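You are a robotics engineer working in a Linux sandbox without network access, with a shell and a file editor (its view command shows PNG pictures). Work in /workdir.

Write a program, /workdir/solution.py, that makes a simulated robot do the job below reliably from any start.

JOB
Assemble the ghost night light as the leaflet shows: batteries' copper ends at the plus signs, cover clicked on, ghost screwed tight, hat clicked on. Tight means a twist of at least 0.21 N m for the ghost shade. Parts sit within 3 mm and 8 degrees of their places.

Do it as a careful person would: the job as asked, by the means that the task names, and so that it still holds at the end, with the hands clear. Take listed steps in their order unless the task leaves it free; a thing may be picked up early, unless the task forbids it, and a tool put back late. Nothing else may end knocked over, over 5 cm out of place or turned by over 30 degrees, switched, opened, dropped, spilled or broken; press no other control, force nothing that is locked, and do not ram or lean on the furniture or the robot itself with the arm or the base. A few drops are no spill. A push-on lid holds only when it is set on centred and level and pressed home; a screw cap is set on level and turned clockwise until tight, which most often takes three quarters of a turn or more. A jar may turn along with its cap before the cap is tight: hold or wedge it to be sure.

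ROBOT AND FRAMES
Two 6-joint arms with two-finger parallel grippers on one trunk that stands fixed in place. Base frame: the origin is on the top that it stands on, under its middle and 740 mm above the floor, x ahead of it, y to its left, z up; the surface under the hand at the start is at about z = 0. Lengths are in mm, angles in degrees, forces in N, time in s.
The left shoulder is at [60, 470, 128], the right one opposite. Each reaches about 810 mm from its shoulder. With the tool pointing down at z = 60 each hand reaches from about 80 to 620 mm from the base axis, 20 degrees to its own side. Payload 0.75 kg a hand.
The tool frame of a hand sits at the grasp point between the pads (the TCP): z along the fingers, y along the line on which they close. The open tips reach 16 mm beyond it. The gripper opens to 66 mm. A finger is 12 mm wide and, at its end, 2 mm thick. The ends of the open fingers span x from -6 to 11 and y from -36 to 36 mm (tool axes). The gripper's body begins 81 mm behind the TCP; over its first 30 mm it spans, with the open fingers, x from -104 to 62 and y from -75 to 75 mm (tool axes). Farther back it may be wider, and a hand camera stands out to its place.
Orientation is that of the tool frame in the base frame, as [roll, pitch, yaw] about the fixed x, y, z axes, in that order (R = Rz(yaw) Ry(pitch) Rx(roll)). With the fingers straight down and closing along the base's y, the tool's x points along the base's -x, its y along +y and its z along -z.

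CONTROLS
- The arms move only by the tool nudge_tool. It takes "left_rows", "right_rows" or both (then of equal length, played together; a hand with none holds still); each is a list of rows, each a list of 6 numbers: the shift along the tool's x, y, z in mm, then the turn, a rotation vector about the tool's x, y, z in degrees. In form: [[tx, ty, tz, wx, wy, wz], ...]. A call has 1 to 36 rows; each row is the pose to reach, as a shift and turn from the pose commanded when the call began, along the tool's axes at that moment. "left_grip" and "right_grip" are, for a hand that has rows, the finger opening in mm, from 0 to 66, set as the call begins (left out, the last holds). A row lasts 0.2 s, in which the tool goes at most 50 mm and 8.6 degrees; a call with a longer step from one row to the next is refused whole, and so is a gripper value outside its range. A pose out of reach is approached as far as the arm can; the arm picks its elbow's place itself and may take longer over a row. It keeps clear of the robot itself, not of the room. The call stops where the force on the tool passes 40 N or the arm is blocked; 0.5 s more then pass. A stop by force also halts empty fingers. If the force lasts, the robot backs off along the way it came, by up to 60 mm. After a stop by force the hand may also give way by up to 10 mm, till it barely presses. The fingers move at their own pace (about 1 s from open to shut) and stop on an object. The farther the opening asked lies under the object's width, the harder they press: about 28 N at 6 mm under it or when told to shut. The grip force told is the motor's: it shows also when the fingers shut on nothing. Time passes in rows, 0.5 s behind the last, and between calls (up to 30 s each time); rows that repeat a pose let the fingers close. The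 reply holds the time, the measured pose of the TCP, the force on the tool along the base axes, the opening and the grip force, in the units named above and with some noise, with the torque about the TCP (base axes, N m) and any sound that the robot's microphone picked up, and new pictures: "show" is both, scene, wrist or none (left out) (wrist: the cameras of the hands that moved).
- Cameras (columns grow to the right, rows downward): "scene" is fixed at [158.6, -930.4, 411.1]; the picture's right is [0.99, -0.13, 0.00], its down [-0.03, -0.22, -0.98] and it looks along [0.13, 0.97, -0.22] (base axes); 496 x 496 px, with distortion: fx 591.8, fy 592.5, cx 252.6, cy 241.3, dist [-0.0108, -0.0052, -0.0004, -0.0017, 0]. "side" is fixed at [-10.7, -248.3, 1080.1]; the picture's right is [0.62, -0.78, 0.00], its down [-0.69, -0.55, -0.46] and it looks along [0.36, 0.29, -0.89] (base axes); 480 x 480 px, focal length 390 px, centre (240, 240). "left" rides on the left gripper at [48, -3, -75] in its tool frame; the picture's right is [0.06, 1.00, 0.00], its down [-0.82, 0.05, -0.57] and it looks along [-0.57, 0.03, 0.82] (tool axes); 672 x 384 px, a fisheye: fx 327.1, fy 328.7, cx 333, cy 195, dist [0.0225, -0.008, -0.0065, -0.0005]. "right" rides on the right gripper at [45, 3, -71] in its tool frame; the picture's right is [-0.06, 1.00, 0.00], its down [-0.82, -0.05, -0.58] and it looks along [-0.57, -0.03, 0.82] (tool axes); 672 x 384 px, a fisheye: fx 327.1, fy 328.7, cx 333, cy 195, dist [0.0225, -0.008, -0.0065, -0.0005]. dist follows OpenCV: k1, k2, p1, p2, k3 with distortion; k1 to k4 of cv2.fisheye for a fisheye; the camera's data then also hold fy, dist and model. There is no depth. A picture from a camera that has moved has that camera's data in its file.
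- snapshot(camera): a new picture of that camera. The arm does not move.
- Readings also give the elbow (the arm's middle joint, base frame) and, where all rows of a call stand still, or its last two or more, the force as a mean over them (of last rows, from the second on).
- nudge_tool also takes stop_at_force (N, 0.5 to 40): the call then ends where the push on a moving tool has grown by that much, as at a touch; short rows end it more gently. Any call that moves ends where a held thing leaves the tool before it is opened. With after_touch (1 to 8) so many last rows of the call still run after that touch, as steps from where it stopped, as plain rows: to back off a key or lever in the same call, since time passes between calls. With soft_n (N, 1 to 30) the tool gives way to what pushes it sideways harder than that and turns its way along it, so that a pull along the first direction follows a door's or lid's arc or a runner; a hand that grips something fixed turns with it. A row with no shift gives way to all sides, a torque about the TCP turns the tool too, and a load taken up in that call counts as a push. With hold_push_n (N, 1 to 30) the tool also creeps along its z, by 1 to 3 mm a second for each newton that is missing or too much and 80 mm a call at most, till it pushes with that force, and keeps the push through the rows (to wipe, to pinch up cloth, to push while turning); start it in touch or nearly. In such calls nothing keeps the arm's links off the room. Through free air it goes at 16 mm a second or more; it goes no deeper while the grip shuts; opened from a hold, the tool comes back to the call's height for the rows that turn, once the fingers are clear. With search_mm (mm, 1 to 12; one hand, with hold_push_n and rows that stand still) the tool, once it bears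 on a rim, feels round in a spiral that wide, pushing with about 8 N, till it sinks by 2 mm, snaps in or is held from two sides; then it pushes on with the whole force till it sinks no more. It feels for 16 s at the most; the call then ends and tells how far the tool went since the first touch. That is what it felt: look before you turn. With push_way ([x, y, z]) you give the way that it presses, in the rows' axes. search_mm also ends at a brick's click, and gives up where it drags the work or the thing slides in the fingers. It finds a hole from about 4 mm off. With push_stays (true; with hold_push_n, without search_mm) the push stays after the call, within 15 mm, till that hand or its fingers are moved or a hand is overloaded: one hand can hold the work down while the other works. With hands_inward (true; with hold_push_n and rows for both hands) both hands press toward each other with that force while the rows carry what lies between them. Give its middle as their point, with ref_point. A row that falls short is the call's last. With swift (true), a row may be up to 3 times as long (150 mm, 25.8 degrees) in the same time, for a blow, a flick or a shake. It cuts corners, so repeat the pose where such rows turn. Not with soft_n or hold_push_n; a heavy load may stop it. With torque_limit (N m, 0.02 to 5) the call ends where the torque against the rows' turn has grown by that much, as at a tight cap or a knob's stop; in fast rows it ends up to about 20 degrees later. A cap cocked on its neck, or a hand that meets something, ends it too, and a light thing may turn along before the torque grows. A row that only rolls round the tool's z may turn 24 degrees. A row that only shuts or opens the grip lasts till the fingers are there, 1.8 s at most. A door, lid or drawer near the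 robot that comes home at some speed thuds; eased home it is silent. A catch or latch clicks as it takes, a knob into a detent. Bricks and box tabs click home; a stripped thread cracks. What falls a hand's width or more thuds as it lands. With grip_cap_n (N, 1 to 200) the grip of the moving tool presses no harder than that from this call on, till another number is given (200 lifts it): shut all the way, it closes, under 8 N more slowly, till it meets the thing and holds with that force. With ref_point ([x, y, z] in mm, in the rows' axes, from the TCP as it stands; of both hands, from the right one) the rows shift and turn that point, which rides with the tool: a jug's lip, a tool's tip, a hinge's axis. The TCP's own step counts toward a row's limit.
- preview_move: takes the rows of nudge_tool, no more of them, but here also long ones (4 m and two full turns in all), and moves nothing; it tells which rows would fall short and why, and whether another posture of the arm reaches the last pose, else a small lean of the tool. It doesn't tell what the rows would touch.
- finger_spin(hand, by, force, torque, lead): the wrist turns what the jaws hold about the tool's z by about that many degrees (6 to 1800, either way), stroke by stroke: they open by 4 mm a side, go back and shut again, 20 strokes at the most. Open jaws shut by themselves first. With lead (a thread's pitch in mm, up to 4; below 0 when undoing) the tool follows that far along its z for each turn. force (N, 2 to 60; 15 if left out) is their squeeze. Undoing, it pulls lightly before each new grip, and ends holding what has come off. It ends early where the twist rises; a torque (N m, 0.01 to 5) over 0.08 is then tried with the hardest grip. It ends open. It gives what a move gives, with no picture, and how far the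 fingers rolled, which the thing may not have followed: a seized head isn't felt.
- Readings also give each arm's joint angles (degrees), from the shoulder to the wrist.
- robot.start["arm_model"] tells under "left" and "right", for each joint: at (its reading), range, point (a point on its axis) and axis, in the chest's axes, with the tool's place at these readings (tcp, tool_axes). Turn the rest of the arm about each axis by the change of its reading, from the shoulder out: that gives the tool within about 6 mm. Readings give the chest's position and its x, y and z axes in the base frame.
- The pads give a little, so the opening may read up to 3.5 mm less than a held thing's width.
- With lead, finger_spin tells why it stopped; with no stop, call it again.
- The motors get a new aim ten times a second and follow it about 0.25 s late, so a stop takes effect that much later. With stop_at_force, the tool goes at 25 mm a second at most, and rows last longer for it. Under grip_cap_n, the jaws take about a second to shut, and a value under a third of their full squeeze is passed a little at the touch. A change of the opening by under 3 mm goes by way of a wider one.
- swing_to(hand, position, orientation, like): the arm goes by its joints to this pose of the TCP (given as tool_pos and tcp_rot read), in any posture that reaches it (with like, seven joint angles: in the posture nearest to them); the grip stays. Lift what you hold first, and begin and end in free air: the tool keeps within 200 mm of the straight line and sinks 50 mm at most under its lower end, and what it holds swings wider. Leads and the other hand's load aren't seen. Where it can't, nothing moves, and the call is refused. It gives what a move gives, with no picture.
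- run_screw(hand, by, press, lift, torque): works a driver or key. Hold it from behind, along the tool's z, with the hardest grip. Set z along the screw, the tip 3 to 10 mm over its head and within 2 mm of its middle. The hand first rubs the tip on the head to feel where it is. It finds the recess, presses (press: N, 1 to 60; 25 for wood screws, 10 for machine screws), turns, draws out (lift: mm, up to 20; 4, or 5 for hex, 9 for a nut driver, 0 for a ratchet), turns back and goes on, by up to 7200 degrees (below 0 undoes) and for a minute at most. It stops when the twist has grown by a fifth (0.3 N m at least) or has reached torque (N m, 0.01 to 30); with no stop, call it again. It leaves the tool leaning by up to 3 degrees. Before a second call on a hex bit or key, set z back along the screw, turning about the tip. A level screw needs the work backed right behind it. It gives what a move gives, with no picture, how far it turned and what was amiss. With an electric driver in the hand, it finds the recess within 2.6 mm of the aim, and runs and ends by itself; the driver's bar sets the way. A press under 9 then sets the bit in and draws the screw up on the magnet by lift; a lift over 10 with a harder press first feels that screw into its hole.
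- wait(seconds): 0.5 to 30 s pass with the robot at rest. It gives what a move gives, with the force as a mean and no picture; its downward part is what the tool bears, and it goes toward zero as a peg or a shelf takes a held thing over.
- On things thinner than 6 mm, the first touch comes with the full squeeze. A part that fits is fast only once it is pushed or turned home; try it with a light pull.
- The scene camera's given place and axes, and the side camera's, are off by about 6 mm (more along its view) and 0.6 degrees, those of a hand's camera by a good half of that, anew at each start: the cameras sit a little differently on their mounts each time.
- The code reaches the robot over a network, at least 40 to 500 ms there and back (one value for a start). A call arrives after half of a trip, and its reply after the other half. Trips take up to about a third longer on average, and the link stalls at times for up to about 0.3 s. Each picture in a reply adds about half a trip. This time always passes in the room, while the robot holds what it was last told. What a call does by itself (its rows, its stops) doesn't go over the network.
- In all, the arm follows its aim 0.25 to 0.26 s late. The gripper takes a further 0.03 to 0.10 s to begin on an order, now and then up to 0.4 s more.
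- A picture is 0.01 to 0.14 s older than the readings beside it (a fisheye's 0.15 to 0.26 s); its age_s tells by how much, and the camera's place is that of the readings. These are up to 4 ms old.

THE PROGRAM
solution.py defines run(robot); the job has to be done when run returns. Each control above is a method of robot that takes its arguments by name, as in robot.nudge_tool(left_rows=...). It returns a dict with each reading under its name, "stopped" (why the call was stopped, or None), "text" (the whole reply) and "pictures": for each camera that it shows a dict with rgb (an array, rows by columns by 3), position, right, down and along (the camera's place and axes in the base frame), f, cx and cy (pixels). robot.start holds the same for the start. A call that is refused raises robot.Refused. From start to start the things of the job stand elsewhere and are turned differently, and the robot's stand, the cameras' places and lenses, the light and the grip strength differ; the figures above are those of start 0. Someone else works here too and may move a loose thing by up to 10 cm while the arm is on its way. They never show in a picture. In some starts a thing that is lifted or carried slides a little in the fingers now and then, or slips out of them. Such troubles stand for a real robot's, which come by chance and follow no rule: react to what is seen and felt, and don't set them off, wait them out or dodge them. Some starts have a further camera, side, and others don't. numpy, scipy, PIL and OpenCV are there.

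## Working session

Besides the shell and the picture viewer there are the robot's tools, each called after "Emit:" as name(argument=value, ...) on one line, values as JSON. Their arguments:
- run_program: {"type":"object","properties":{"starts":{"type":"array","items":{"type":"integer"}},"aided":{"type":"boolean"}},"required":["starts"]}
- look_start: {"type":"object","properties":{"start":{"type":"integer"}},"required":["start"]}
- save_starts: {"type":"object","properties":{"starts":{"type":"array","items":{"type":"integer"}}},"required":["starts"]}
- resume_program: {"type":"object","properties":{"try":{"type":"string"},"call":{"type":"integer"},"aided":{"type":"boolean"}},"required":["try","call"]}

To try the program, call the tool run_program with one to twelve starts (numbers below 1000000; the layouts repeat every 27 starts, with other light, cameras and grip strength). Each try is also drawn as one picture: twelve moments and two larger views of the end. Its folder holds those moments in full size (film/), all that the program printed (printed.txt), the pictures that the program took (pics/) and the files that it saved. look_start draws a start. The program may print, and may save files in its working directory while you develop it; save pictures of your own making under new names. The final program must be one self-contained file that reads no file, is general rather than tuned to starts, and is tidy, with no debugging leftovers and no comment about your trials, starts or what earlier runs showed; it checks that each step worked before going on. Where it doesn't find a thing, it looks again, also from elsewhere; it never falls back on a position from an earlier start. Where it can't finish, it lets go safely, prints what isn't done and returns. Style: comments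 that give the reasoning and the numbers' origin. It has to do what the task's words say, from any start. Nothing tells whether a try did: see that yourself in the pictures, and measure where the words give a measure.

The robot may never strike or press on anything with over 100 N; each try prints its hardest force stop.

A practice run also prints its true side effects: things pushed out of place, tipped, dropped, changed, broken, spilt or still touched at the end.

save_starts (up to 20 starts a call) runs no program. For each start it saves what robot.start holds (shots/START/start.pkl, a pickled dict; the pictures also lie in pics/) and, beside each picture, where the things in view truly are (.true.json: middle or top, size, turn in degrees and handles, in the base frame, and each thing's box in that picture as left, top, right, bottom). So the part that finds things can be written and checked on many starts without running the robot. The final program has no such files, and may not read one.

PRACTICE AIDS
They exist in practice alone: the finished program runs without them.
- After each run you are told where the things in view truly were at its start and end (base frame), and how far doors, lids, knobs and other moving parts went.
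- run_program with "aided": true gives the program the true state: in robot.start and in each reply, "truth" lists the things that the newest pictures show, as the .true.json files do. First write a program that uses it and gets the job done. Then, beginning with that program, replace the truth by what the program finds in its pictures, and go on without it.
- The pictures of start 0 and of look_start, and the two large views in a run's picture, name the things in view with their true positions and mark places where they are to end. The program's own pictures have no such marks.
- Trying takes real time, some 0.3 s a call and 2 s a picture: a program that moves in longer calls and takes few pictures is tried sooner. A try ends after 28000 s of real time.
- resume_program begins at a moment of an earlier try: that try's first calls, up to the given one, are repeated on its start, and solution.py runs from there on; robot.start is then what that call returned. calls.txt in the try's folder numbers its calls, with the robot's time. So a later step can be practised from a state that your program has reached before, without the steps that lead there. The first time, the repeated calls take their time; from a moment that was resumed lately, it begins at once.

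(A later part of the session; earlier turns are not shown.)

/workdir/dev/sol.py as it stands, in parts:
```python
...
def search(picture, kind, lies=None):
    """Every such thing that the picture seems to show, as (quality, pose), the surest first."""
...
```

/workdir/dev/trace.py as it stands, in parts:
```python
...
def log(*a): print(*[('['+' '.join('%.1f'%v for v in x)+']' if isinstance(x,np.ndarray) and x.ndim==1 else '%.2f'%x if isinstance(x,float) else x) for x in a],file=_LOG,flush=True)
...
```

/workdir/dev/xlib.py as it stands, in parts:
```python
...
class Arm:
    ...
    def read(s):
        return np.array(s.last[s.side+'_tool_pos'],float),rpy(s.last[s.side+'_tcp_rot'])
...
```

```bash
cd /workdir && cat src/10_geometry.py src/20_shapes.py src/25_models.py
```

```text
from functools import partial

import cv2
import numpy as np
from scipy.spatial.transform import Rotation

# ------------------------------------------------------------------ geometry
# Poses are 4 x 4 matrices in mm. A "step" is six numbers: a shift in mm and a
# rotation vector in degrees.

X, Y, Z = np.eye(3)
DEG = np.pi / 180
inv = np.linalg.inv
norm = np.linalg.norm


def first(pair):
    return pair[0]


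def shift(*xyz):
    pose = np.eye(4)
    pose[:3, 3] = np.hstack(xyz)
    return pose


def turn(vector):
    pose = np.eye(4)
    pose[:3, :3] = cv2.Rodrigues(np.asarray(vector, float) * DEG)[0]
    return pose


def from_step(step):
    return shift(step[:3]) @ turn(step[3:])


def to_step(pose):
    return np.r_[pose[:3, 3], Rotation.from_matrix(pose[:3, :3]).as_rotvec(degrees=True)]


def carry(pose, points):
    return np.asarray(points, float) @ pose[:3, :3].T + pose[:3, 3]


def gap(goal, pose):
    """The step, along the outer axes, that takes pose to goal."""
    return np.r_[goal[:3, 3] - pose[:3, 3], to_step(goal @ inv(pose))[3:]]


def moved(pose, step):
    """The pose after such a step; it turns about its own origin."""
    return shift(pose[:3, 3] + step[:3]) @ turn(step[3:]) @ shift(-pose[:3, 3]) @ pose


def raised(pose, height):
    return shift(0, 0, height) @ pose


def tilt_of(pose):
    return np.arccos(np.clip(pose[2, 2], -1, 1)) / DEG


def bearing(vector):
    return np.arctan2(vector[1], vector[0]) / DEG


def unit(vectors):
    return vectors / (norm(vectors, axis=-1, keepdims=True) + 1e-12)


def wrapped(angle, period=360):
    return (angle + period / 2) % period - period / 2


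# -------------------------------------------------------------------- shapes
# A thing is a stack of convex layers. Each layer has a colour, and each colour
# a mix of log R, G, B that is higher inside the layer than round it. Differences
# of logarithms don't depend on the lamp's strength or the camera's colour cast.

CONTRASTS = {
    "dark": (-0.33, -0.33, -0.33),
    "hollow": (-0.33, -0.33, -0.33),
    "purple": (0.35, -0.8, 0.45),
    "wood": (0.7, 0.0, -0.7),
    "orange": (0.7, 0.0, -0.7),
    "green": (-0.55, 0.8, -0.35),
    "mark": (0.0, 1.0, -0.3),
    "white": (0.6, 0.25, 0.15),
}
COLOURS = list(CONTRASTS)
# Shaded white is darker than the table and lit white is brighter: either sign counts.
EITHER_WAY = COLOURS.index("white")


def ring(radius, z, count=48):
    angle = np.arange(count) * 2 * np.pi / count
    return np.c_[radius * np.cos(angle), radius * np.sin(angle), np.full(count, z)]


def lathe(*profile):
    return np.vstack([ring(radius, z) for radius, z in profile])


def slab(half_x, half_y, *heights, chamfer=0.0, at=(0, 0)):
    corners = {(half_x - chamfer, half_y), (half_x, half_y - chamfer)}
    return np.array([(at[0] + sx * x, at[1] + sy * y, z) for x, y in sorted(corners)
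                     for sx in (-1, 1) for sy in (-1, 1) for z in heights], float)


class Layer:
    """A convex piece. Its outline is sampled `count` times, or at its own points if
    count is None; `keep` picks the samples that really show as edges."""

    def __init__(self, points, colour, count, keep=None):
        self.points, self.colour, self.count, self.keep = points, colour, count, keep


class Shape:
    """Layers in the order in which they hide one another, the top one last."""

    def __init__(self, *layers, side_by_side=False):
        self.layers, self.side_by_side = layers, side_by_side
        self.points = np.vstack([layer.points for layer in layers])
        self.middle = (self.points.min(0) + self.points.max(0)) / 2

    def rims(self, eye):
        """Each layer with its silhouette's corners, anticlockwise as seen from eye,
        and the projection that was used for them."""
        along = unit(self.middle - eye)
        right = unit(np.cross(along, X if abs(along[0]) < 0.8 else Y))
        axes = np.c_[right, np.cross(right, along), along]

        def flat(points):
            seen = (points - eye) @ axes
            return (seen[:, :2] / seen[:, 2:] * 300).astype(np.float32)

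        layers = self.layers
        if self.side_by_side:
            joint = layers[0].points[:, 0].max()
            layers = layers if eye[0] > joint else layers[::-1]
        return [(layer, layer.points[cv2.convexHull(flat(layer.points), returnPoints=False)[:, 0]])
                for layer in layers], flat

    def outline(self, eye):
        """Edge points in sight from eye, their directions and their colours' numbers."""
        rims, flat = self.rims(eye)
        polygons = [flat(rim) for _, rim in rims]
        found = []
        for i, (layer, rim) in enumerate(rims):
            if layer.count is None:
                points = layer.points
                ways = np.roll(points, -1, 0) - np.roll(points, 1, 0)
            else:
                points, ways = along_polygon(rim, polygons[i], layer.count)
            keep = layer.keep(points, eye) if layer.keep else np.ones(len(points), bool)
            spots = flat(points)
            for j, (other, _) in enumerate(rims):
                if j > i or (j < i and other.colour == layer.colour and not layer.keep):
                    keep &= depth_inside(polygons[j], spots) < -0.7
            found.append((points[keep], unit(ways[keep]), np.full(keep.sum(), COLOURS.index(layer.colour))))
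        return [np.concatenate(column) for column in zip(*found)]


def along_polygon(corners, seen, count):
    """Points on a closed polygon, evenly spread over its length as seen."""
    sides = np.roll(corners, -1, 0) - corners
    lengths = norm(np.roll(seen, -1, 0) - seen, axis=1) + 1e-9
    ends = np.cumsum(lengths)
    at = (np.arange(count) + 0.5) / max(count, 1) * ends[-1]
    side = np.searchsorted(ends, at)
    return corners[side] + sides[side] * (1 - (ends[side] - at) / lengths[side])[:, None], sides[side]


def depth_inside(polygon, spots):
    """How far spots lie inside an anticlockwise convex polygon (below 0: outside)."""
    sides = unit(np.roll(polygon, -1, 0) - polygon)
    away = spots[:, None] - polygon
    return (sides[:, 0] * away[..., 1] - sides[:, 1] * away[..., 0]).min(1, initial=np.inf)


# The kit's sizes, in mm, measured in the hand camera's pictures.
BASE_TOP = 30.0
BED_X, SIGN_Y = 15.0, 37.6
BATTERY_RADIUS = 7.2
# Heights of the parts' origins in place. The ghost rests on the neck's thread, then runs down it.
BATTERY_SEAT, COVER_SEAT, GHOST_LOOSE, GHOST_SEAT = 16.5, 26.0, 42.0, 34.0
HAT_ON_GHOST = 89.0
THREAD_PITCH = 4.0

FRAME = Layer(slab(57, 57, 0, 12.3), "wood", 72)


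def base_shape(plus_ends=None):
    """The open base in its wooden frame. The beds run along y; plus_ends gives, for the
    bed at -x and the one at +x, the sign of y at the plus sign."""
    layers = [FRAME,
              Layer(slab(44, 44, 12, BASE_TOP, chamfer=6.1), "purple", 80, lambda p, eye: p[:, 2] > 14),
              Layer(slab(37.9, 31, BASE_TOP), "hollow", 56, far_wall_shows)]
    for x, end in zip((-BED_X, BED_X), plus_ends or ()):
        layers += [Layer(slab(1.4, 4.2, 30.6, at=(x, -end * SIGN_Y)), "mark", 10),
                   Layer(slab(1.4, 4.2, 30.6, at=(x, end * SIGN_Y)), "orange", 10),
                   Layer(slab(4.2, 1.4, 30.6, at=(x, end * SIGN_Y)), "orange", 10)]
    return Shape(*layers)


def far_wall_shows(points, eye):
    """The hollow is surely darker than the rim only where its wall faces the camera."""
    outward = np.trunc(points[:, :2] / (37.8, 30.9))
    return ((points[:, :2] - eye[:2]) * outward).sum(1) > 0.08 * eye[2]


class FingerEdges:
    """The straight edges of the fingers' silhouettes, in the tool's axes; y counts
    outward from a pad. Triangulated from pictures at several openings."""

    LINES = [((-25.8, 6.77, -50.6), (-1.4, -0.1, 15.2), 24), ((-1.4, -0.1, 15.2), (7.7, -0.2, 14.9), 5),
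             ((7.56, 1.61, 17.4), (18.32, 24.14, -35.6), 20)]
    middle = np.zeros(3)

    def __init__(self, opening):
        self.opening = opening

    def outline(self, eye):
        points, ways = [], []
        for side in (-1, 1):
            for start, end, count in self.LINES:
                start, end = (np.add(point, Y * self.opening / 2) * (1, side, 1) for point in (start, end))
                points.append(np.linspace(start, end, count + 4)[2:-2])
                ways.append(np.tile(unit(start - end) * side, (count, 1)))
        points = np.vstack(points)
        return points, np.vstack(ways), np.full(len(points), COLOURS.index("dark"))


BLADE = np.array([(-1.4, 0, 15.2), (7.7, 0, 15.2), (7.7, 2, 16), (18.3, 24, -35.6), (19.5, 5, -38.5),
                  (-25.8, 6.8, -50.6), (-30, 8, -63), (22, 8, -65), (20, 30, -61)])
KNUCKLE = np.array([(x, y, z) for x, z in ((18.5, -35.5), (23.5, -41.5), (27, -47.5), (26, -54), (20, -70), (0, -68))
                    for y in (7, 27.5)])


def finger_shapes(opening):
    return [Shape(Layer((part + Y * opening / 2) * (1, side, 1), "dark", 0))
            for part in (BLADE, KNUCKLE) for side in (-1, 1)]


def battery_piece(start, end):
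    # The colour fades into the gloss a little short of the true rim.
    return carry(turn(Y * 90), lathe((BATTERY_RADIUS - 0.35, start), (BATTERY_RADIUS - 0.35, end)))


def near_side(points, eye):
    return unit(points[:, :2]) @ unit(eye[:2]) > 0.45


# A battery lies along its x, the copper end toward +x. The other parts stand on their origin.
BATTERY_SHAPE = Shape(
    Layer(battery_piece(-25, 7.9), "green", 56), Layer(battery_piece(7.9, 23.5), "orange", 32),
    side_by_side=True)
COVER_SHAPE = Shape(
    Layer(slab(44, 44, 4, 8, chamfer=6.1), "dark", 90),
    Layer(lathe((20, 8), (20, 22)), "dark", 0),
    Layer(ring(9.6, 22.4), "green", 30))
CLOSED_SHAPE = Shape(
    FRAME, Layer(slab(44, 44, 12, BASE_TOP, chamfer=6.1), "purple", 0),
    *(Layer(layer.points + Z * COVER_SEAT, layer.colour, layer.count) for layer in COVER_SHAPE.layers))
HAT_SHAPE = Shape(
    Layer(lathe((25.9, 0), (25.9, 2.6)), "dark", 60),
    Layer(lathe((14.7, 2.6), (14.7, 9)), "orange", 30, near_side),
    Layer(lathe((13.2, 9), (0.6, 46.3)), "dark", 40))
# The ghost's hem has nine flutes.
HEM = ring(30.9, 0, 72) * (1 + 0.05 * np.cos(np.arange(72) * np.pi / 4))[:, None]
GHOST_SHAPE = Shape(
    Layer(HEM, "white", None, near_side),
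    Layer(lathe((27.6, 30), (26.8, 50), (25, 66), (23.7, 73.9), (22, 77.6), (19.9, 81), (17.2, 84.1),
                (14.2, 86.8), (7.5, 90.5)), "white", 80, lambda p, eye: p[:, 2] > 31),
    Layer(lathe((5, 89.7), (5, 95), (4, 96.5)), "white", 16, lambda p, eye: p[:, 2] > 0))
```

```bash
cd /workdir && cat src/30_picture.py; cat dev/lg.sh; cat dev/ed.py
```

```text
# ------------------------------------------------------------------ pictures

class Fit:
    """A shape's pose in the camera's axes. `weight` is the inverse covariance of a step
    in the shape's own axes, `match` the share of its outline in sight that lies on an
    edge, `seen` the share in sight."""

    def __init__(self, pose, weight, match, seen):
        self.pose, self.weight, self.match, self.seen = pose, weight, match, seen


class Picture:
    """One picture of a hand's fisheye camera."""

    def __init__(self, data):
        self.focal = np.array([data["f"], data.get("fy", data["f"])])
        self.centre = np.array([data["cx"], data["cy"]]) + 0.4
        self.bend = np.asarray(data["dist"], float)
        self.rgb = cv2.GaussianBlur(np.asarray(data["rgb"], np.float32), (0, 0), 0.6)
        # The added grey keeps the grain in deep shade from passing for edges.
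        self.log = np.log(self.rgb + 20)
        self.height, self.width = self.log.shape[:2]
        rows, columns = np.indices((self.height, self.width))
        # The lens leaves the corners black from about 1.1 focal lengths out.
        self.hidden = np.hypot(columns - self.centre[0], rows - self.centre[1]) > 1.08 * self.focal[0]
        self.pose = None
        self._slopes, self._masks = {}, {}

    def _stretch(self, angle):
        return np.polyval(np.r_[self.bend[::-1], 1], angle ** 2)

    def pixels(self, points):
        off_axis = np.hypot(points[..., 0], points[..., 1]) + 1e-9
        angle = np.minimum(np.arctan2(off_axis, points[..., 2]), 1.45)
        return points[..., :2] * (angle * self._stretch(angle) / off_axis)[..., None] * self.focal + self.centre

    def rays(self, pixels):
        flat = (np.asarray(pixels, float) - self.centre) / self.focal
        angle = radius = norm(flat, axis=-1, keepdims=True) + 1e-12
        for _ in range(5):
            angle = radius / self._stretch(angle)
        return np.concatenate([flat * np.sin(angle) / radius, np.cos(angle)], -1)

    def ground(self, pixels, height):
        """Where the rays of these pixels meet the level at that height."""
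        rays = self.rays(pixels) @ self.pose[:3, :3].T
        return self.pose[:3, 3] + rays * (height - self.pose[2, 3]) / np.minimum(rays[..., 2:], -1e-3)

    def pixels_of(self, places):
        return self.pixels(carry(inv(self.pose), places))

    def value_at(self, image, pixels):
        column, row = np.moveaxis(np.rint(pixels).astype(int), -1, 0)
        return image[row.clip(0, self.height - 1), column.clip(0, self.width - 1)]

    def in_sight(self, pixels):
        inside = ((pixels > 2) & (pixels < (self.width - 3, self.height - 3))).all(-1)
        return inside & ~self.value_at(self.hidden, pixels)

    def paint(self, shape, pose):
        """For each pixel the number of the shape's colour there, else -1."""
        canvas = np.full((self.height, self.width), -1, np.int16)
        for layer, rim in shape.rims(inv(pose)[:3, 3])[0]:
            # Straight sides are curved in a fisheye, so they are drawn in pieces.
            pieces = np.linspace(rim, np.roll(rim, -1, 0), 8, endpoint=False, axis=1).reshape(-1, 3)
            cv2.fillPoly(canvas, [np.rint(self.pixels(carry(pose, pieces))).astype(np.int32)],
                         COLOURS.index(layer.colour))
        return canvas

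    def hide(self, shape, pose, margin=4):
        covered = (self.paint(shape, pose) >= 0).astype(np.uint8)
        self.hidden = self.hidden | (cv2.dilate(covered, np.ones((2 * margin + 1,) * 2, np.uint8)) > 0)

    def mask(self, colour):
        """Pixels that may be of that colour. The bounds lie between the parts' hues and
        those of the blue mat, the wood and the grey table, with room for a colour cast."""
        if not self._masks:
            red, green, blue = np.moveaxis(cv2.GaussianBlur(self.rgb, (0, 0), 0.7) + 4, -1, 0)
            light = np.percentile(green[~self.hidden], 75)
            self._masks = {
                "green": (green > 1.3 * red) & (green > 1.15 * blue),
                "orange": (red > 1.45 * green) & (green > 1.1 * blue),
                "wood": (red > 1.12 * green) & (red > 1.55 * blue),
                "purple": (blue > 1.25 * green) & (red > 1.05 * green),
                "dark": (green < 0.55 * light) & (red < 1.6 * green) & (green < 1.3 * red) & (blue < 1.4 * green),
                "white": (green > 0.22 * light) & (red > 0.93 * green) & (red < 1.25 * green)
                & (blue > 0.8 * green) & (blue < 1.15 * green),
            }
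        return self._masks.get(colour)

    def blobs(self, colour, least=6):
        """Middles and areas, in pixels, of the patches of a colour."""
        _, _, stats, middles = cv2.connectedComponentsWithStats((self.mask(colour) & ~self.hidden).astype(np.uint8))
        return [(middle, area) for middle, area in zip(middles[1:], stats[1:, cv2.CC_STAT_AREA]) if area >= least]

    def colour_match(self, shape, pose):
        """The least share, over the shape's colours, of pixels that have the colour they should."""
        canvas = self.paint(shape, pose)
        shares = []
        for colour in {layer.colour for layer in shape.layers}:
            area = cv2.erode((canvas == COLOURS.index(colour)).astype(np.uint8), np.ones((3, 3), np.uint8)) > 0
            area &= ~self.hidden
            if area.sum() >= 8 and self.mask(colour) is not None:
                shares.append(self.mask(colour)[area].mean())
        return min(shares, default=0.0)

    def _trace(self, shape, pose):
        points, ways, colours = shape.outline(inv(pose)[:3, 3])
        pixels = self.pixels(carry(pose, points))
        along = unit(self.pixels(carry(pose, points + 0.1 * ways)) - pixels)
        return points, pixels, np.c_[along[:, 1], -along[:, 0]], colours

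    def _slope(self, colour):
        if colour not in self._slopes:
            mix = cv2.GaussianBlur(self.log @ np.float32(CONTRASTS[COLOURS[colour]]), (0, 0), 1.2)
            # Taking off a wider blur leaves sharp edges and drops soft shadows.
            mix -= 0.8 * cv2.GaussianBlur(mix, (0, 0), 5)
            slope = (cv2.Sobel(mix, -1, 1, 0) + 1j * cv2.Sobel(mix, -1, 0, 1)) / 8
            slope[self.hidden] = slope[[0, -1]] = slope[:, [0, -1]] = 0
            self._slopes[colour] = slope
        return self._slopes[colour]

    def slide(self, shape, pose, reach):
        """Slide the outline over the picture by up to `reach` pixels. Gives the best
        score (0 to 1) and the pose that goes with it."""
        _, pixels, inward, colours = self._trace(shape, pose)
        span = np.arange(-(reach // 2), reach // 2 + 1) * 2
        offsets = np.stack(np.meshgrid(span, span), -1).reshape(-1, 2)
        score = np.zeros(len(offsets))
        for colour in set(colours):
            mine = colours == colour
            slope = self.value_at(self._slope(colour), pixels[mine, None] + offsets)
            slope = slope * (inward[mine] @ (1, -1j)).astype(np.complex64)[:, None]
            across, full = (abs(slope.real), 0.012) if colour == EITHER_WAY else (slope.real, 0.035)
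            score += np.clip((across - 1.5 * abs(slope.imag)) / full, 0, 1).sum(0)
        # Of equal scores, the nearest wins.
        best = np.argmax(score * (1 - 0.001 * norm(offsets, axis=1)))
        middle = carry(pose, shape.middle)
        ray = self.rays(self.pixels(middle) + offsets[best])
        return score[best] / max(len(pixels), 1), shift(ray * norm(middle) - middle) @ pose

    def _edges(self, pixels, inward, colours, reach):
        """For each outline point, how far inward its edge lies and whether there is one."""
        steps = np.arange(-reach - 1.5, reach + 1.6, 0.5)
        profile = 0
        for aside in (-1.3, 0, 1.3):
            at = pixels[:, None] + steps[:, None] * inward[:, None] + aside * (inward[:, ::-1] * (-1, 1))[:, None]
            profile += cv2.remap(self.log, at.astype(np.float32), None, cv2.INTER_CUBIC,
                                 borderMode=cv2.BORDER_REPLICATE) / 3
        rise, steps = profile[:, 4:] - profile[:, :-4], steps[2:-2]
        strength = np.einsum("nsc,nc->ns", rise, np.array(list(CONTRASTS.values()))[colours])
        either = colours == EITHER_WAY
        strength[either] = norm(rise[either], axis=2)
        before, here, after = strength[:, :-2], strength[:, 1:-1], strength[:, 2:]
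        peaks = np.where((here >= before) & (here > after) & (here > 0.05), here, 0)
        best = np.arange(len(pixels)), np.argmax(peaks * np.exp(-(steps[1:-1] / reach) ** 2), 1)
        between = (before - after)[best] / (2 * (before - 2 * here + after)[best] - 1e-9)
        return steps[1:-1][best[1]] + 0.5 * between.clip(-1, 1), peaks[best] > 0

    def fit(self, shape, expected, spread, start=None, reaches=(8, 6, 4, 3, 2, 2), within=np.eye(4)):
        """Pull the shape's outline onto the picture's edges. The pose is known beforehand as
        `expected`, give or take the step `spread` of a frame in which the shape has the pose `within`."""
        pose = expected if start is None else start
        to_frame = np.kron(np.eye(2), within[:3, :3])
        to_frame[:3, 3:] = np.cross(within[:3, 3], within[:3, :3].T).T * DEG
        prior = to_frame.T @ np.diag(np.asarray(spread, float) ** -2) @ to_frame
        for reach in reaches:
            points, pixels, inward, colours = self._trace(shape, pose)
            visible = self.in_sight(pixels)
            if visible.sum() < 8:
                return Fit(pose, np.zeros((6, 6)), 0.0, 0.0)
            distance, found = self._edges(pixels, inward, colours, reach)
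            edges = pixels + distance[:, None] * inward
            points, inward, edges = (column[found & visible] for column in (points, inward, edges))
            for _ in range(4):
                pixels = self.pixels(carry(pose, points))
                miss = ((edges - pixels) * inward).sum(1)
                by_shift = np.stack([((self.pixels(carry(pose, points + 0.01 * axis)) - pixels) * inward).sum(1)
                                     for axis in (X, Y, Z)], 1) / 0.01
                rates = np.c_[by_shift, np.cross(points, by_shift) * DEG]
                # Cauchy weights; an edge counts as good to 0.7 px, as neighbours err alike.
                trust = 2 / (1 + (miss / (reach / 4)) ** 2)
                weight = rates.T @ (rates * trust[:, None])
                pull = rates.T @ (trust * miss) - prior @ to_step(inv(expected) @ pose)
                pose = pose @ from_step(np.linalg.solve(weight + prior, pull))
        return Fit(pose, weight, (abs(miss) < 1.2).sum() / visible.sum(), visible.mean())


#!/bin/sh
# lg.sh RUNPREFIX PATTERN
for r in runs/$1*; do echo "== $r"; grep -E "$2" $r/log.txt | sed 's/\.0,/,/g; s/\.0\]/]/g; s/), (/ /g; s/, /,/g; s/np.float64//g' | cut -c1-${3:-170}; done
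def sub(f,a,b,n=1):
    s=open(f).read();assert a in s,(f,a);open(f,'w').write(s.replace(a,b,n))
def redef(f,name,new,indent='    '):
    """replace a def (with decorators kept) by new text"""
    import re
    s=open(f).read();m=re.search(r'^%sdef %s\(.*?\n(?=\n*(?:%s[^\s]|[^\s]|\Z))'%(indent,name,indent),s,re.S|re.M);assert m,name
    open(f,'w').write(s[:m.start()]+new+s[m.end():])
```

```bash
cd /workdir && ls runs | tail -14; grep -n "TROUBLE\|GAVE" runs/026_start{9,11}/log.txt | head -20; sed -n 1,200p runs/026_start9/log.txt | grep -v "^base\|^spot" | cut -c1-190 | head -50
```

```text
022_start3
023_start3
024_start3
025_start3
026_start1
026_start10
026_start11
026_start12
026_start13
026_start2
026_start4
026_start6
026_start8
026_start9
runs/026_start9/log.txt:32:TROUBLE in fetch the battery isn't where it was
runs/026_start9/log.txt:169:TROUBLE in fetch stopped in row 10 (left hand): the arm was blocked (upper arm on something outside); the commanded pose is now the measured one
runs/026_start9/log.txt:174:TROUBLE in fetch stopped in row 4 (left hand): the arm was blocked (upper arm on something outside); the commanded pose is now the measured one
runs/026_start9/log.txt:179:TROUBLE in fetch stopped in row 4 (left hand): the arm was blocked (upper arm on something outside); the commanded pose is now the measured one
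runs/026_start9/log.txt:184:TROUBLE in fetch stopped in row 2 (left hand): the arm was blocked (upper arm on something outside); the commanded pose is now the measured one
runs/026_start9/log.txt:189:TROUBLE in fetch stopped in row 4 (left hand): the arm was blocked (upper arm on something outside); the commanded pose is now the measured one
runs/026_start9/log.txt:194:TROUBLE in fetch stopped in row 4 (left hand): the arm was blocked (upper arm on something outside); the commanded pose is now the measured one
runs/026_start9/log.txt:199:TROUBLE in fetch stopped in row 4 (left hand): the arm was blocked (upper arm on something outside); the commanded pose is now the measured one
runs/026_start9/log.txt:204:TROUBLE in fetch stopped in row 4 (left hand): the arm was blocked (upper arm on something outside); the commanded pose is now the measured one
runs/026_start11/log.txt:69:TROUBLE in fetch stopped in row 4 (left hand): the arm was blocked (upper arm on something outside); the commanded pose is now the measured one
runs/026_start11/log.txt:74:TROUBLE in fetch stopped in row 4 (left hand): the arm was blocked (upper arm on something outside); the commanded pose is now the measured one
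runs/026_start11/log.txt:86:TROUBLE in fetch stopped in row 4 (left hand): the arm was blocked (upper arm on something outside); the commanded pose is now the measured one
runs/026_start11/log.txt:91:TROUBLE in fetch stopped in row 4 (left hand): the arm was blocked (upper arm on something outside); the commanded pose is now the measured one
runs/026_start11/log.txt:96:TROUBLE in fetch stopped in row 3 (left hand): the arm was blocked (upper arm on something outside); the commanded pose is now the measured one
runs/026_start11/log.txt:101:TROUBLE in fetch stopped in row 3 (left hand): the arm was blocked (upper arm on something outside); the commanded pose is now the measured one
runs/026_start11/log.txt:106:TROUBLE in fetch stopped in row 3 (left hand): the arm was blocked (upper arm on something outside); the commanded pose is now the measured one
runs/026_start11/log.txt:111:TROUBLE in fetch stopped in row 3 (left hand): the arm was blocked (upper arm on something outside); the commanded pose is now the measured one
  #1 t4 nudge [-132.9 37.1 98.0 -17.3 16.8 88.8]  @ [396.8 359.8 250.3] F [-11, 4, -6] Mz 0.12 g 66.00  
  #3 t6 nudge [-186.1 -4.9 -61.0 -1.7 -5.5 -2.1]  @ [394.1 165.3 236.1] F [-16, 19, -12] Mz -0.06 g 66.00  
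  #5 t9 nudge [-18.1 -181.9 -14.7 0.1 1.0 -1.3]  @ [216.1 135.1 228.7] F [7, -18, 5] Mz -0.03 g 66.00  
  #7 t12 nudge [190.3 17.4 49.0 0.5 9.7 0.7]  @ [222.3 331.3 247.4] F [7, -9, 4] Mz -0.06 g 66.00  
  #9 t16 nudge [-93.3 73.9 -41.9 34.9 -2.2 -82.7]  @ [297.0 237.1 245.7] F [-12, 8, -7] Mz -0.03 g 66.00  
  #11 t22 nudge [-26.7 -3.0 10.6 -47.6 -2.3 173.5]  @ [322.4 232.4 221.2] F [11, -9, 6] Mz 0.10 g 66.00  
  #13 t24 nudge [37.3 47.2 85.7 3.4 0.2 -19.4]  @ [372.7 192.9 149.1] F [-10, 9, -3] Mz 0.00 g 66.00  
  #15 t27 nudge [-9.9 5.0 -8.4 18.0 9.5 -67.8]  @ [366.6 183.5 155.3] F [-11, 15, -5] Mz -0.11 g 66.00  
  #17 t31 nudge [6.3 -2.1 -11.1 31.2 1.7 -84.4]  @ [364.1 184.3 165.6] F [-5, 4, -2] Mz 0.01 g 66.00  
  #19 t34 nudge [18.0 -25.3 25.7 8.3 -19.0 -39.4]  @ [341.1 157.6 137.9] F [12, -13, 2] Mz -0.01 g 66.00  
SURVEY [364.7 175.4 0.0 0.0 0.0 -0.4] [np.float64(-1.0), np.float64(-1.0)] [('battery', [417.0, 42.0, 6.0]), ('battery', [148.0, 23.0, 5.0]), ('cover', [386.0, 332.0, 0.0]), ('ghost', [192.0
  #21 t48 nudge [28.0 -112.3 6.2 -15.6 -16.2 147.4]  @ [394.4 57.4 143.6] F [3, -5, 6] Mz 0.11 g 66.00  
  #23 t49 nudge [-2.2 47.1 14.0 7.0 -12.6 -3.2]  @ [440.9 42.6 137.3] F [-8, 10, -2] Mz 0.05 g 66.00  
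TRI 6.13 0.00
  #25 t51 nudge [6.2 -33.9 60.5 7.6 5.6 1.8] {'left_grip': 23.0} @ [420.1 50.4 77.3] F [0, 0, 4] Mz 0.01 g 22.70  
  #27 t53 nudge [-2.0 -4.7 38.5 0.3 0.1 0.0]  @ [415.4 51.2 38.1] F [5, -4, 5] Mz -0.03 g 22.70  
MOVED #28 green battery [335.0, 31.0, 7.0] -170.00 71
TROUBLE in fetch the battery isn't where it was
  #29 t57 nudge [31.0 -81.6 -171.8 2.9 4.1 -69.0]  @ [345.2 94.5 193.0] F [12, -16, 4] Mz -0.01 g 22.70  
  #31 t59 nudge [-1.8 77.7 -18.7 -7.8 6.4 49.4]  @ [390.3 153.8 217.9] F [-6, 6, -8] Mz -0.04 g 22.70  
  #33 t63 nudge [36.0 -20.0 30.0 12.4 -5.1 -78.8]  @ [371.4 195.2 197.8] F [15, -14, 6] Mz -0.04 g 22.70  
LOCATE battery [338.0 22.6 6.2 0.6 0.1 -171.4]
  #35 t66 nudge [-3.9 -195.8 62.0 3.7 -4.3 -17.3]  @ [341.7 8.1 137.4] F [-14, 24, -9] Mz -0.05 g 22.70  
  #37 t68 nudge [0.2 50.6 0.5 11.4 7.3 -1.9]  @ [333.1 55.9 121.9] F [12, -16, 2] Mz -0.04 g 22.70  
TRI 4.69 0.00
  #39 t69 nudge [-9.0 -10.5 67.2 -13.4 -8.7 0.4] {'left_grip': 32.0} @ [339.1 35.5 71.3] F [-10, 17, -2] Mz -0.03 g 31.70  
  #41 t71 nudge [1.5 -4.6 33.1 0.2 -0.0 0.0]  @ [341.3 28.4 43.8] F [3, -3, 5] Mz 0.00 g 31.70  
  #42 t72 nudge [1.7 4.1 0.0 -0.2 0.2 0.0]  @ [337.7 32.8 35.2] F [8, -10, 4] Mz 0.00 g 31.70  
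  #44 t74 nudge [0.7 -0.8 10.0 0.6 -0.1 0.4]  @ [337.7 31.8 28.6] F [5, -8, 3] Mz 0.04 g 31.70  
  #46 t75 nudge [-0.1 0.0 9.9 -0.2 0.2 -0.1]  @ [337.9 31.1 24.1] F [2, -4, 6] Mz 0.02 g 31.70  
  #47 t76 nudge [-0.1 1.1 -0.0 -0.3 -0.0 -0.5]  @ [337.4 31.8 21.9] F [-1, 4, 3] Mz -0.06 g 31.70  
  #49 t78 nudge [0.0 -0.0 0.0 0.0 0.0 0.0] {'left_grip': 0.0} @ [337.6 32.2 21.6] F [-2, 3, 3] Mz 0.01 g 13.00  
FETCHED battery [0.3 0.0 -15.8 0.2 -0.2 180.0] [([149.0, 31.0, 7.0], -82.0, 0), ([335.0, 31.0, 7.0], -170.0, 70)]
  #50 t82 nudge [-42.4 145.5 -62.1 0.1 -0.2 -79.9]  @ [347.8 180.2 75.8] F [11, -13, -3] Mz 0.00 g 13.10  
held [-0.6 -0.1 -15.8 0.2 -0.0 179.9] [349.2 171.9 61.0] [([345.0, 179.0, 60.0], -91.0, 75)]
  #52 t84 nudge [-3.9 -0.2 12.6 0.7 1.2 -0.5]  @ [347.8 185.9 65.0] F [12, -13, -2] Mz -0.02 g 13.00  
held [-0.4 -0.0 -15.8 -0.3 -0.0 -179.9] [349.3 178.0 50.0] [([346.0, 184.0, 49.0], -90.0, 75)]
  #54 t85 nudge [1.7 -0.0 13.4 0.0 0.2 0.6]  @ [349.4 184.1 60.8] F [5, -6, 3] Mz 0.05 g 13.00  
  #55 t86 nudge [0.4 1.2 2.0 -0.3 0.1 0.4]  @ [348.9 183.6 60.5] F [1, -2, 5] Mz 0.00 g 13.00  
  #56 t87 nudge [0.0 0.7 2.0 -0.2 0.0 0.1]  @ [348.5 183.9 59.3] F [4, -4, 6] Mz -0.01 g 13.00  
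  #57 t88 nudge [0.2 0.5 2.0 -0.1 0.1 0.1]  @ [348.0 183.4 58.0] F [3, -3, 5] Mz -0.01 g 13.00  
  #58 t89 nudge [0.1 -0.0 2.0 -0.6 -1.1 -0.1]  @ [345.3 185.8 52.9] F [-10, 11, -2] Mz 0.02 g 13.00  
  #59 t90 nudge [2.0 -2.2 2.0 0.5 -0.0 -0.2]  @ [347.3 184.7 50.3] F [-9, 10, 0] Mz 0.03 g 13.00  
  #60 t91 nudge [1.1 -0.7 2.0 0.2 0.3 -0.2]  @ [349.1 182.3 50.4] F [-4, 5, 4] Mz -0.02 g 13.00  
  #61 t92 nudge [-0.9 0.8 2.0 -0.2 -0.2 0.3]  @ [349.8 182.2 49.3] F [-2, 4, 3] Mz 0.07 g 13.00  
  #62 t93 nudge [-0.9 1.3 2.0 -0.4 -0.3 0.1]  @ [349.2 182.2 48.2] F [2, -2, 6] Mz 0.07 g 13.00  
  #63 t94 nudge [-0.9 0.8 2.0 -0.2 -0.3 0.1]  @ [348.8 182.8 45.7] F [-1, 2, 2] Mz -0.02 g 13.00  
  #64 t95 nudge [-0.4 0.5 2.0 -0.1 -0.1 -0.1]  @ [348.0 182.9 44.8] F [3, -2, 5] Mz 0.00 g 13.00  
  #65 t96 nudge [-0.3 -0.1 2.0 0.0 -0.1 -0.1]  @ [347.7 183.3 42.9] F [2, -2, 6] Mz 0.03 g 13.00  
  #66 t97 nudge [0.0 -0.4 2.0 0.1 -0.0 -0.1]  @ [348.2 183.3 41.9] F [1, -1, 8] Mz 0.07 g 13.00  
```

```bash
cd /workdir && cat dev/srch.py | head -30; cat dev/gr.py; cat dev/jl.py; cat dev/mkstate.py; ls shots | head -40 | tr '\n' ' '
```

```text
from runpics import *
from multiprocessing import Pool
NAMES={'base':'night light base','battery':'green battery','cover':'bulb cover','ghost':'ghost shade','hat':'witch hat'}
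def truths(s):
    T={}
    for f in glob.glob(f'shots/{s%27}/**/*.true.json',recursive=True):
        d=json.load(open(f)); d=d['things'] if isinstance(d,dict) and 'things' in d else d
        for t in d: T[(t['name'],tuple(t.get('centre',())))]=t
    return list(T.values())
def work(a):
    run,i=a;s=int(run.split('start')[1]);p=runpics(run)[i];out=[]
    for k in (BASE,BATTERY,COVER,GHOST,HAT):
        t0=time.process_time();F=search(p,k);dt=time.process_time()-t0
        TT=[t for t in truths(s) if t['name']==NAMES[k.name]]
        for f in F:
            d=min([(norm(f[1][:2,3]-t['centre'][:2]),j) for j,t in enumerate(TT)] or [(-1,0)])
            out.append((run,i,k.name,f[0],f[2],f[3],f[4],d[0],d[1],f[1],dt,norm(f[1][:3,3]-p.pose[:3,3])))
    return out
if __name__=='__main__':
    cv2.setNumThreads(1)
    jobs=[(r[5:],i) for r in sorted(glob.glob('runs/014_*')) for i in range(len(runpics(r[5:])))]
    R=sum(Pool().map(work,jobs),[]);pickle.dump(R,open('/tmp/srch.pkl','wb'))
from srch import *
K={v:k for n,v in NAMES.items() for k in (BATTERY,COVER,GHOST,HAT) if k.name==n}
class H: pass
for s in range(27):
    T=truths(s);b=[t for t in T if t['name']=='night light base']
    if not b: b=[{'centre':[361,183]}]
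    h=H();h.calibration=H();h.calibration.base=shift(b[0]['centre'][:2],0);B=Bench(h)
    B.loose=[(K[t['name']],shift(t['centre'][:2],t['centre'][2] if 'batt' in t['name'] else 0)@turn(Z*t['yaw'])) for t in T if t['name'] in K]
    L=[t for t in T if t['name']=='leaflet' and t['centre'][1]>0];o=''
    for k in (BATTERY,BATTERY,COVER,GHOST,HAT):
        if not any(a is k for a,_ in B.loose): continue
        p=B.claim(k);ob=B.obstacles();hd,op=choose_grasp(k,p,ob);G=grasp_at(k,p,hd)
        P=carry(G,BODY);room=lambda P,ob:min(np.maximum(-depth_inside(a,P[:,:2]),P[:,2]-t).min() for a,t in ob)
        Fi=carry(G,np.vstack([(np.vstack([BLADE,KNUCKLE])+Y*op/2)*(1,sd,1) for sd in(-1,1)]))
        lf=min([(-(carry(inv(shift(l['centre'][:2],0)@turn(Z*(l['yaw']+90))),np.vstack([P,Fi]))@(1,0,-.5)+96)).min() for l in L] or [999])
        bo=room(Fi,[(np.float32(ring(21,0)[:,:2]+t['centre'][:2]),70) for t in T if 'bottle' in t['name']])
        o+=' |%s h%4d t%2d f%2d b%2d%s%s'%(k.name[0],wrapped(hd),180-tilt_of(G),min(99,room(Fi,ob)),min(99,room(P,ob)),' L%d'%lf if lf<50 else '',' B%d'%bo if bo<30 else '')
        if k is GHOST:B.fitted.append((k,shift(0,0,34)))
    print(s,o)
from t import *
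import re
run=sys.argv[1];a,b=int(sys.argv[2]),int(sys.argv[3]);S=pickle.load(open('runs/%s/states.pkl'%run,'rb'))
for l in open('runs/%s/log.txt'%run):
    m=re.match(r'  #(\d+) (t\d+) nudge (\[.*?\]).*@ \[(.*?)\] F (\[.*?\])',l)
    if m and a<=int(m.group(1))<=b:
        n=int(m.group(1));p=np.array(m.group(4).split(),float);print(n,m.group(2),m.group(3),p,'lag',(p-S[n]['hand']['aim'][:3,3]).round(1),m.group(5))
import sys,pickle,base64
S=pickle.load(open('runs/%s/states.pkl'%sys.argv[1],'rb'))[int(sys.argv[2])]
open('dev/state.py','w').write("import base64\nSTATE=_pk.loads(base64.b64decode(%r))\n"%base64.b64encode(pickle.dumps(S)).decode())
0 1 10 11 12 13 14 15 16 17 18 19 2 20 21 22 23 24 25 26 27 28 29 3 4 5 6 7 8 9 
```

```bash
cd /workdir && cat > dev/lowstat.py <<'E'
import re,glob,sys
for r in sorted(sum([glob.glob('runs/%s_*'%p) for p in sys.argv[1:]],[])):
    try: L=open(r+'/log.txt').read().split('\n')
    except: continue
    out=[]
    for i,l in enumerate(L):
        if l.startswith('LOWER'):
            F=[]
            for k in L[max(0,i-40):i][::-1]:
                m=re.search(r'F \[(.*?)\]',k)
                if not m: break
                F.append(m.group(1).split(', ')[2]+('*' if 'snap' in k else ''))
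            out.append(l.split()[1][0]+l.split()[2][0]+':'+','.join(F[::-1][-5:]))
    print(r[5:],' '.join(out))
E
./py dev/lowstat.py 020 021 026; grep -n "" runs/026_start1/log.txt | sed -n '/LOWER battery/,+4p' | cut -c1-200 | head -12
```

```text
020_start2 bT:9,10,10,9*,4 bT:8,10,10,14*,5
020_start23 bT:7,9,10,13*,7 bF:16,15,15,19,-5
020_start26 bT:7,11,10,11*,7
020_start6 bT:10,10,11,10*,8
021_start23 bT:13,16,16,16*,4 bT:8,10,10,9*,7 cF:6,8,12,14,-4 cT:7,10,14,15*,-7 gF:7,7,5,15,-8 hT:7,6,6,9*,-8
021_start3 bT:8,11,10,13*,-4 bT:11,10,10,11*,7 cF:17,21,24,26,3 cF:12,17,16,23,-3 cF:19,23,24,26,5 cT:6,7,6,10*,-6 gF:6,7,9,8,-7 hT:7,7,7,6*,7
021_start5 bT:9,10,10,10*,4 bT:7,10,10,8*,3 cT:5,5,7,5*,7 gF:4,7,12,17,5 hT:4,6,7,15*,-4
026_start1 bT:8,11,10,12*,13 bT:15,15,16,15*,8 bF:19,20,25,27,10 bF:7,10,13,15,0 bF:14,16,17,20,5 bF:14,19,22,21,6 bF:16,18,20,23,5
026_start10 bT:8,11,11,12*,10 bT:10,13,13,13*,9 cF:18,21,23,26,9 cF:7,9,11,18,0 cT:7,11,15,8*,2 gF:11,17,22,23,-3 hT:9,7,8,6*,-5
026_start11 bT:10,12,11,10*,10
026_start12 bT:7,10,10,12*,10 bT:8,9,9,10*,9 cF:17,20,23,25,7 cT:6,6,7,12*,2 gF:4,6,6,6,-6 gF:6,7,6,6,-2 hF:10,9,12,14,-5 hT:7,6,6,9*,7
026_start13 bT:3,6,9,10*,10 bT:8,10,12,12*,10 cF:19,21,24,26,6 cT:7,11,12,20*,-2 gF:5,7,9,15,-4 hT:6,6,7,15*,-4
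026_start2 bT:9,9,10,10*,0 bT:14,14,15,16*,12
026_start4 bT:7,9,9,10*,10 bT:8,9,9,10*,10 cT:5,5,7,14*,14 gF:6,5,6,11,0 hT:5,6,6,5*,-8
026_start6 bT:14,16,14,16*,12 bT:7,9,10,10*,8 cF:22,23,25,29,9 cF:7,10,14,15,1 cT:5,7,9,11*,-1 gF:8,7,8,16,-5 hT:6,7,8,8*,8
026_start8 bT:10,10,13,13*,2 bT:8,10,12,11*,8 cT:6,4,6,11*,10
026_start9 bT:7,9,11,9*,5 bT:9,9,11,12*,12 cT:6,7,6,7*,8
63:LOWER battery True [1.2 1.9 0.0 -0.4 0.5 -0.2] [([346.0, 182.0, 16.0], -90.0, 1), ([251.0, 382.0, 7.0], 48.0, 114), ([361.0, 182.0, 15.0], -90.0, 0)]
64:  #56 t89 nudge [0.0 0.0 0.0 -0.0 -0.0 -0.0] {'left_grip': 22.0} @ [345.3 179.7 26.4] F [3, -1, 4] Mz -0.01 g 22.00  
65:  #57 t91 nudge [-1.6 -3.0 -69.9 -0.0 -0.0 -0.0]  @ [341.9 182.1 79.0] F [1, 2, -10] Mz 0.00 g 22.00  
66:spot 18 BATTERY [-0.7 -1.0 -0.0 -0.0 -0.0 1.0] z 16.48 m 0.86 s 1.00 
67:CHECKED battery [([345.0, 184.0, 17.0], -90.0, 22), ([251.0, 382.0, 7.0], 48.0, 114)]
110:LOWER battery True [1.0 0.6 -0.7 -0.7 -0.1 0.4] [([346.0, 182.0, 17.0], -90.0, 22), ([376.0, 182.0, 17.0], -90.0, 101), ([361.0, 182.0, 15.0], -90.0, 0)]
111:  #95 t137 nudge [0.0 -0.0 0.0 -0.0 -0.0 -0.0] {'left_grip': 22.0} @ [372.3 179.6 22.6] F [-2, 4, 3] Mz -0.06 g 22.00  
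112:  #96 t140 nudge [-1.0 -2.7 -69.9 -0.0 -0.0 -0.0]  @ [368.0 182.3 74.9] F [-1, 1, -9] Mz -0.05 g 22.00  
113:spot 27 BATTERY [-1.5 3.1 0.0 -0.0 -0.0 -0.2] z 16.50 m 0.29 s 0.92 FAIL
114:  #98 t144 nudge [3.9 -15.5 -128.7 -6.9 9.8 69.6]  @ [361.9 182.5 209.0] F [11, -11, 4] Mz 0.03 g 22.00  
177:LOWER battery False [1.9 -2.4 -4.0 -1.3 0.2 -0.3] [([346.0, 182.0, 17.0], -90.0, 18), ([377.0, 182.0, 16.0], -91.0, 102), ([361.0, 182.0, 15.0], -90.0, 0)]
178:  #156 t209 nudge [10.8 -2.6 -36.2 -1.2 1.7 -1.1]  @ [366.9 179.5 52.9] F [4, -4, 3] Mz 0.02 g 13.00  
```

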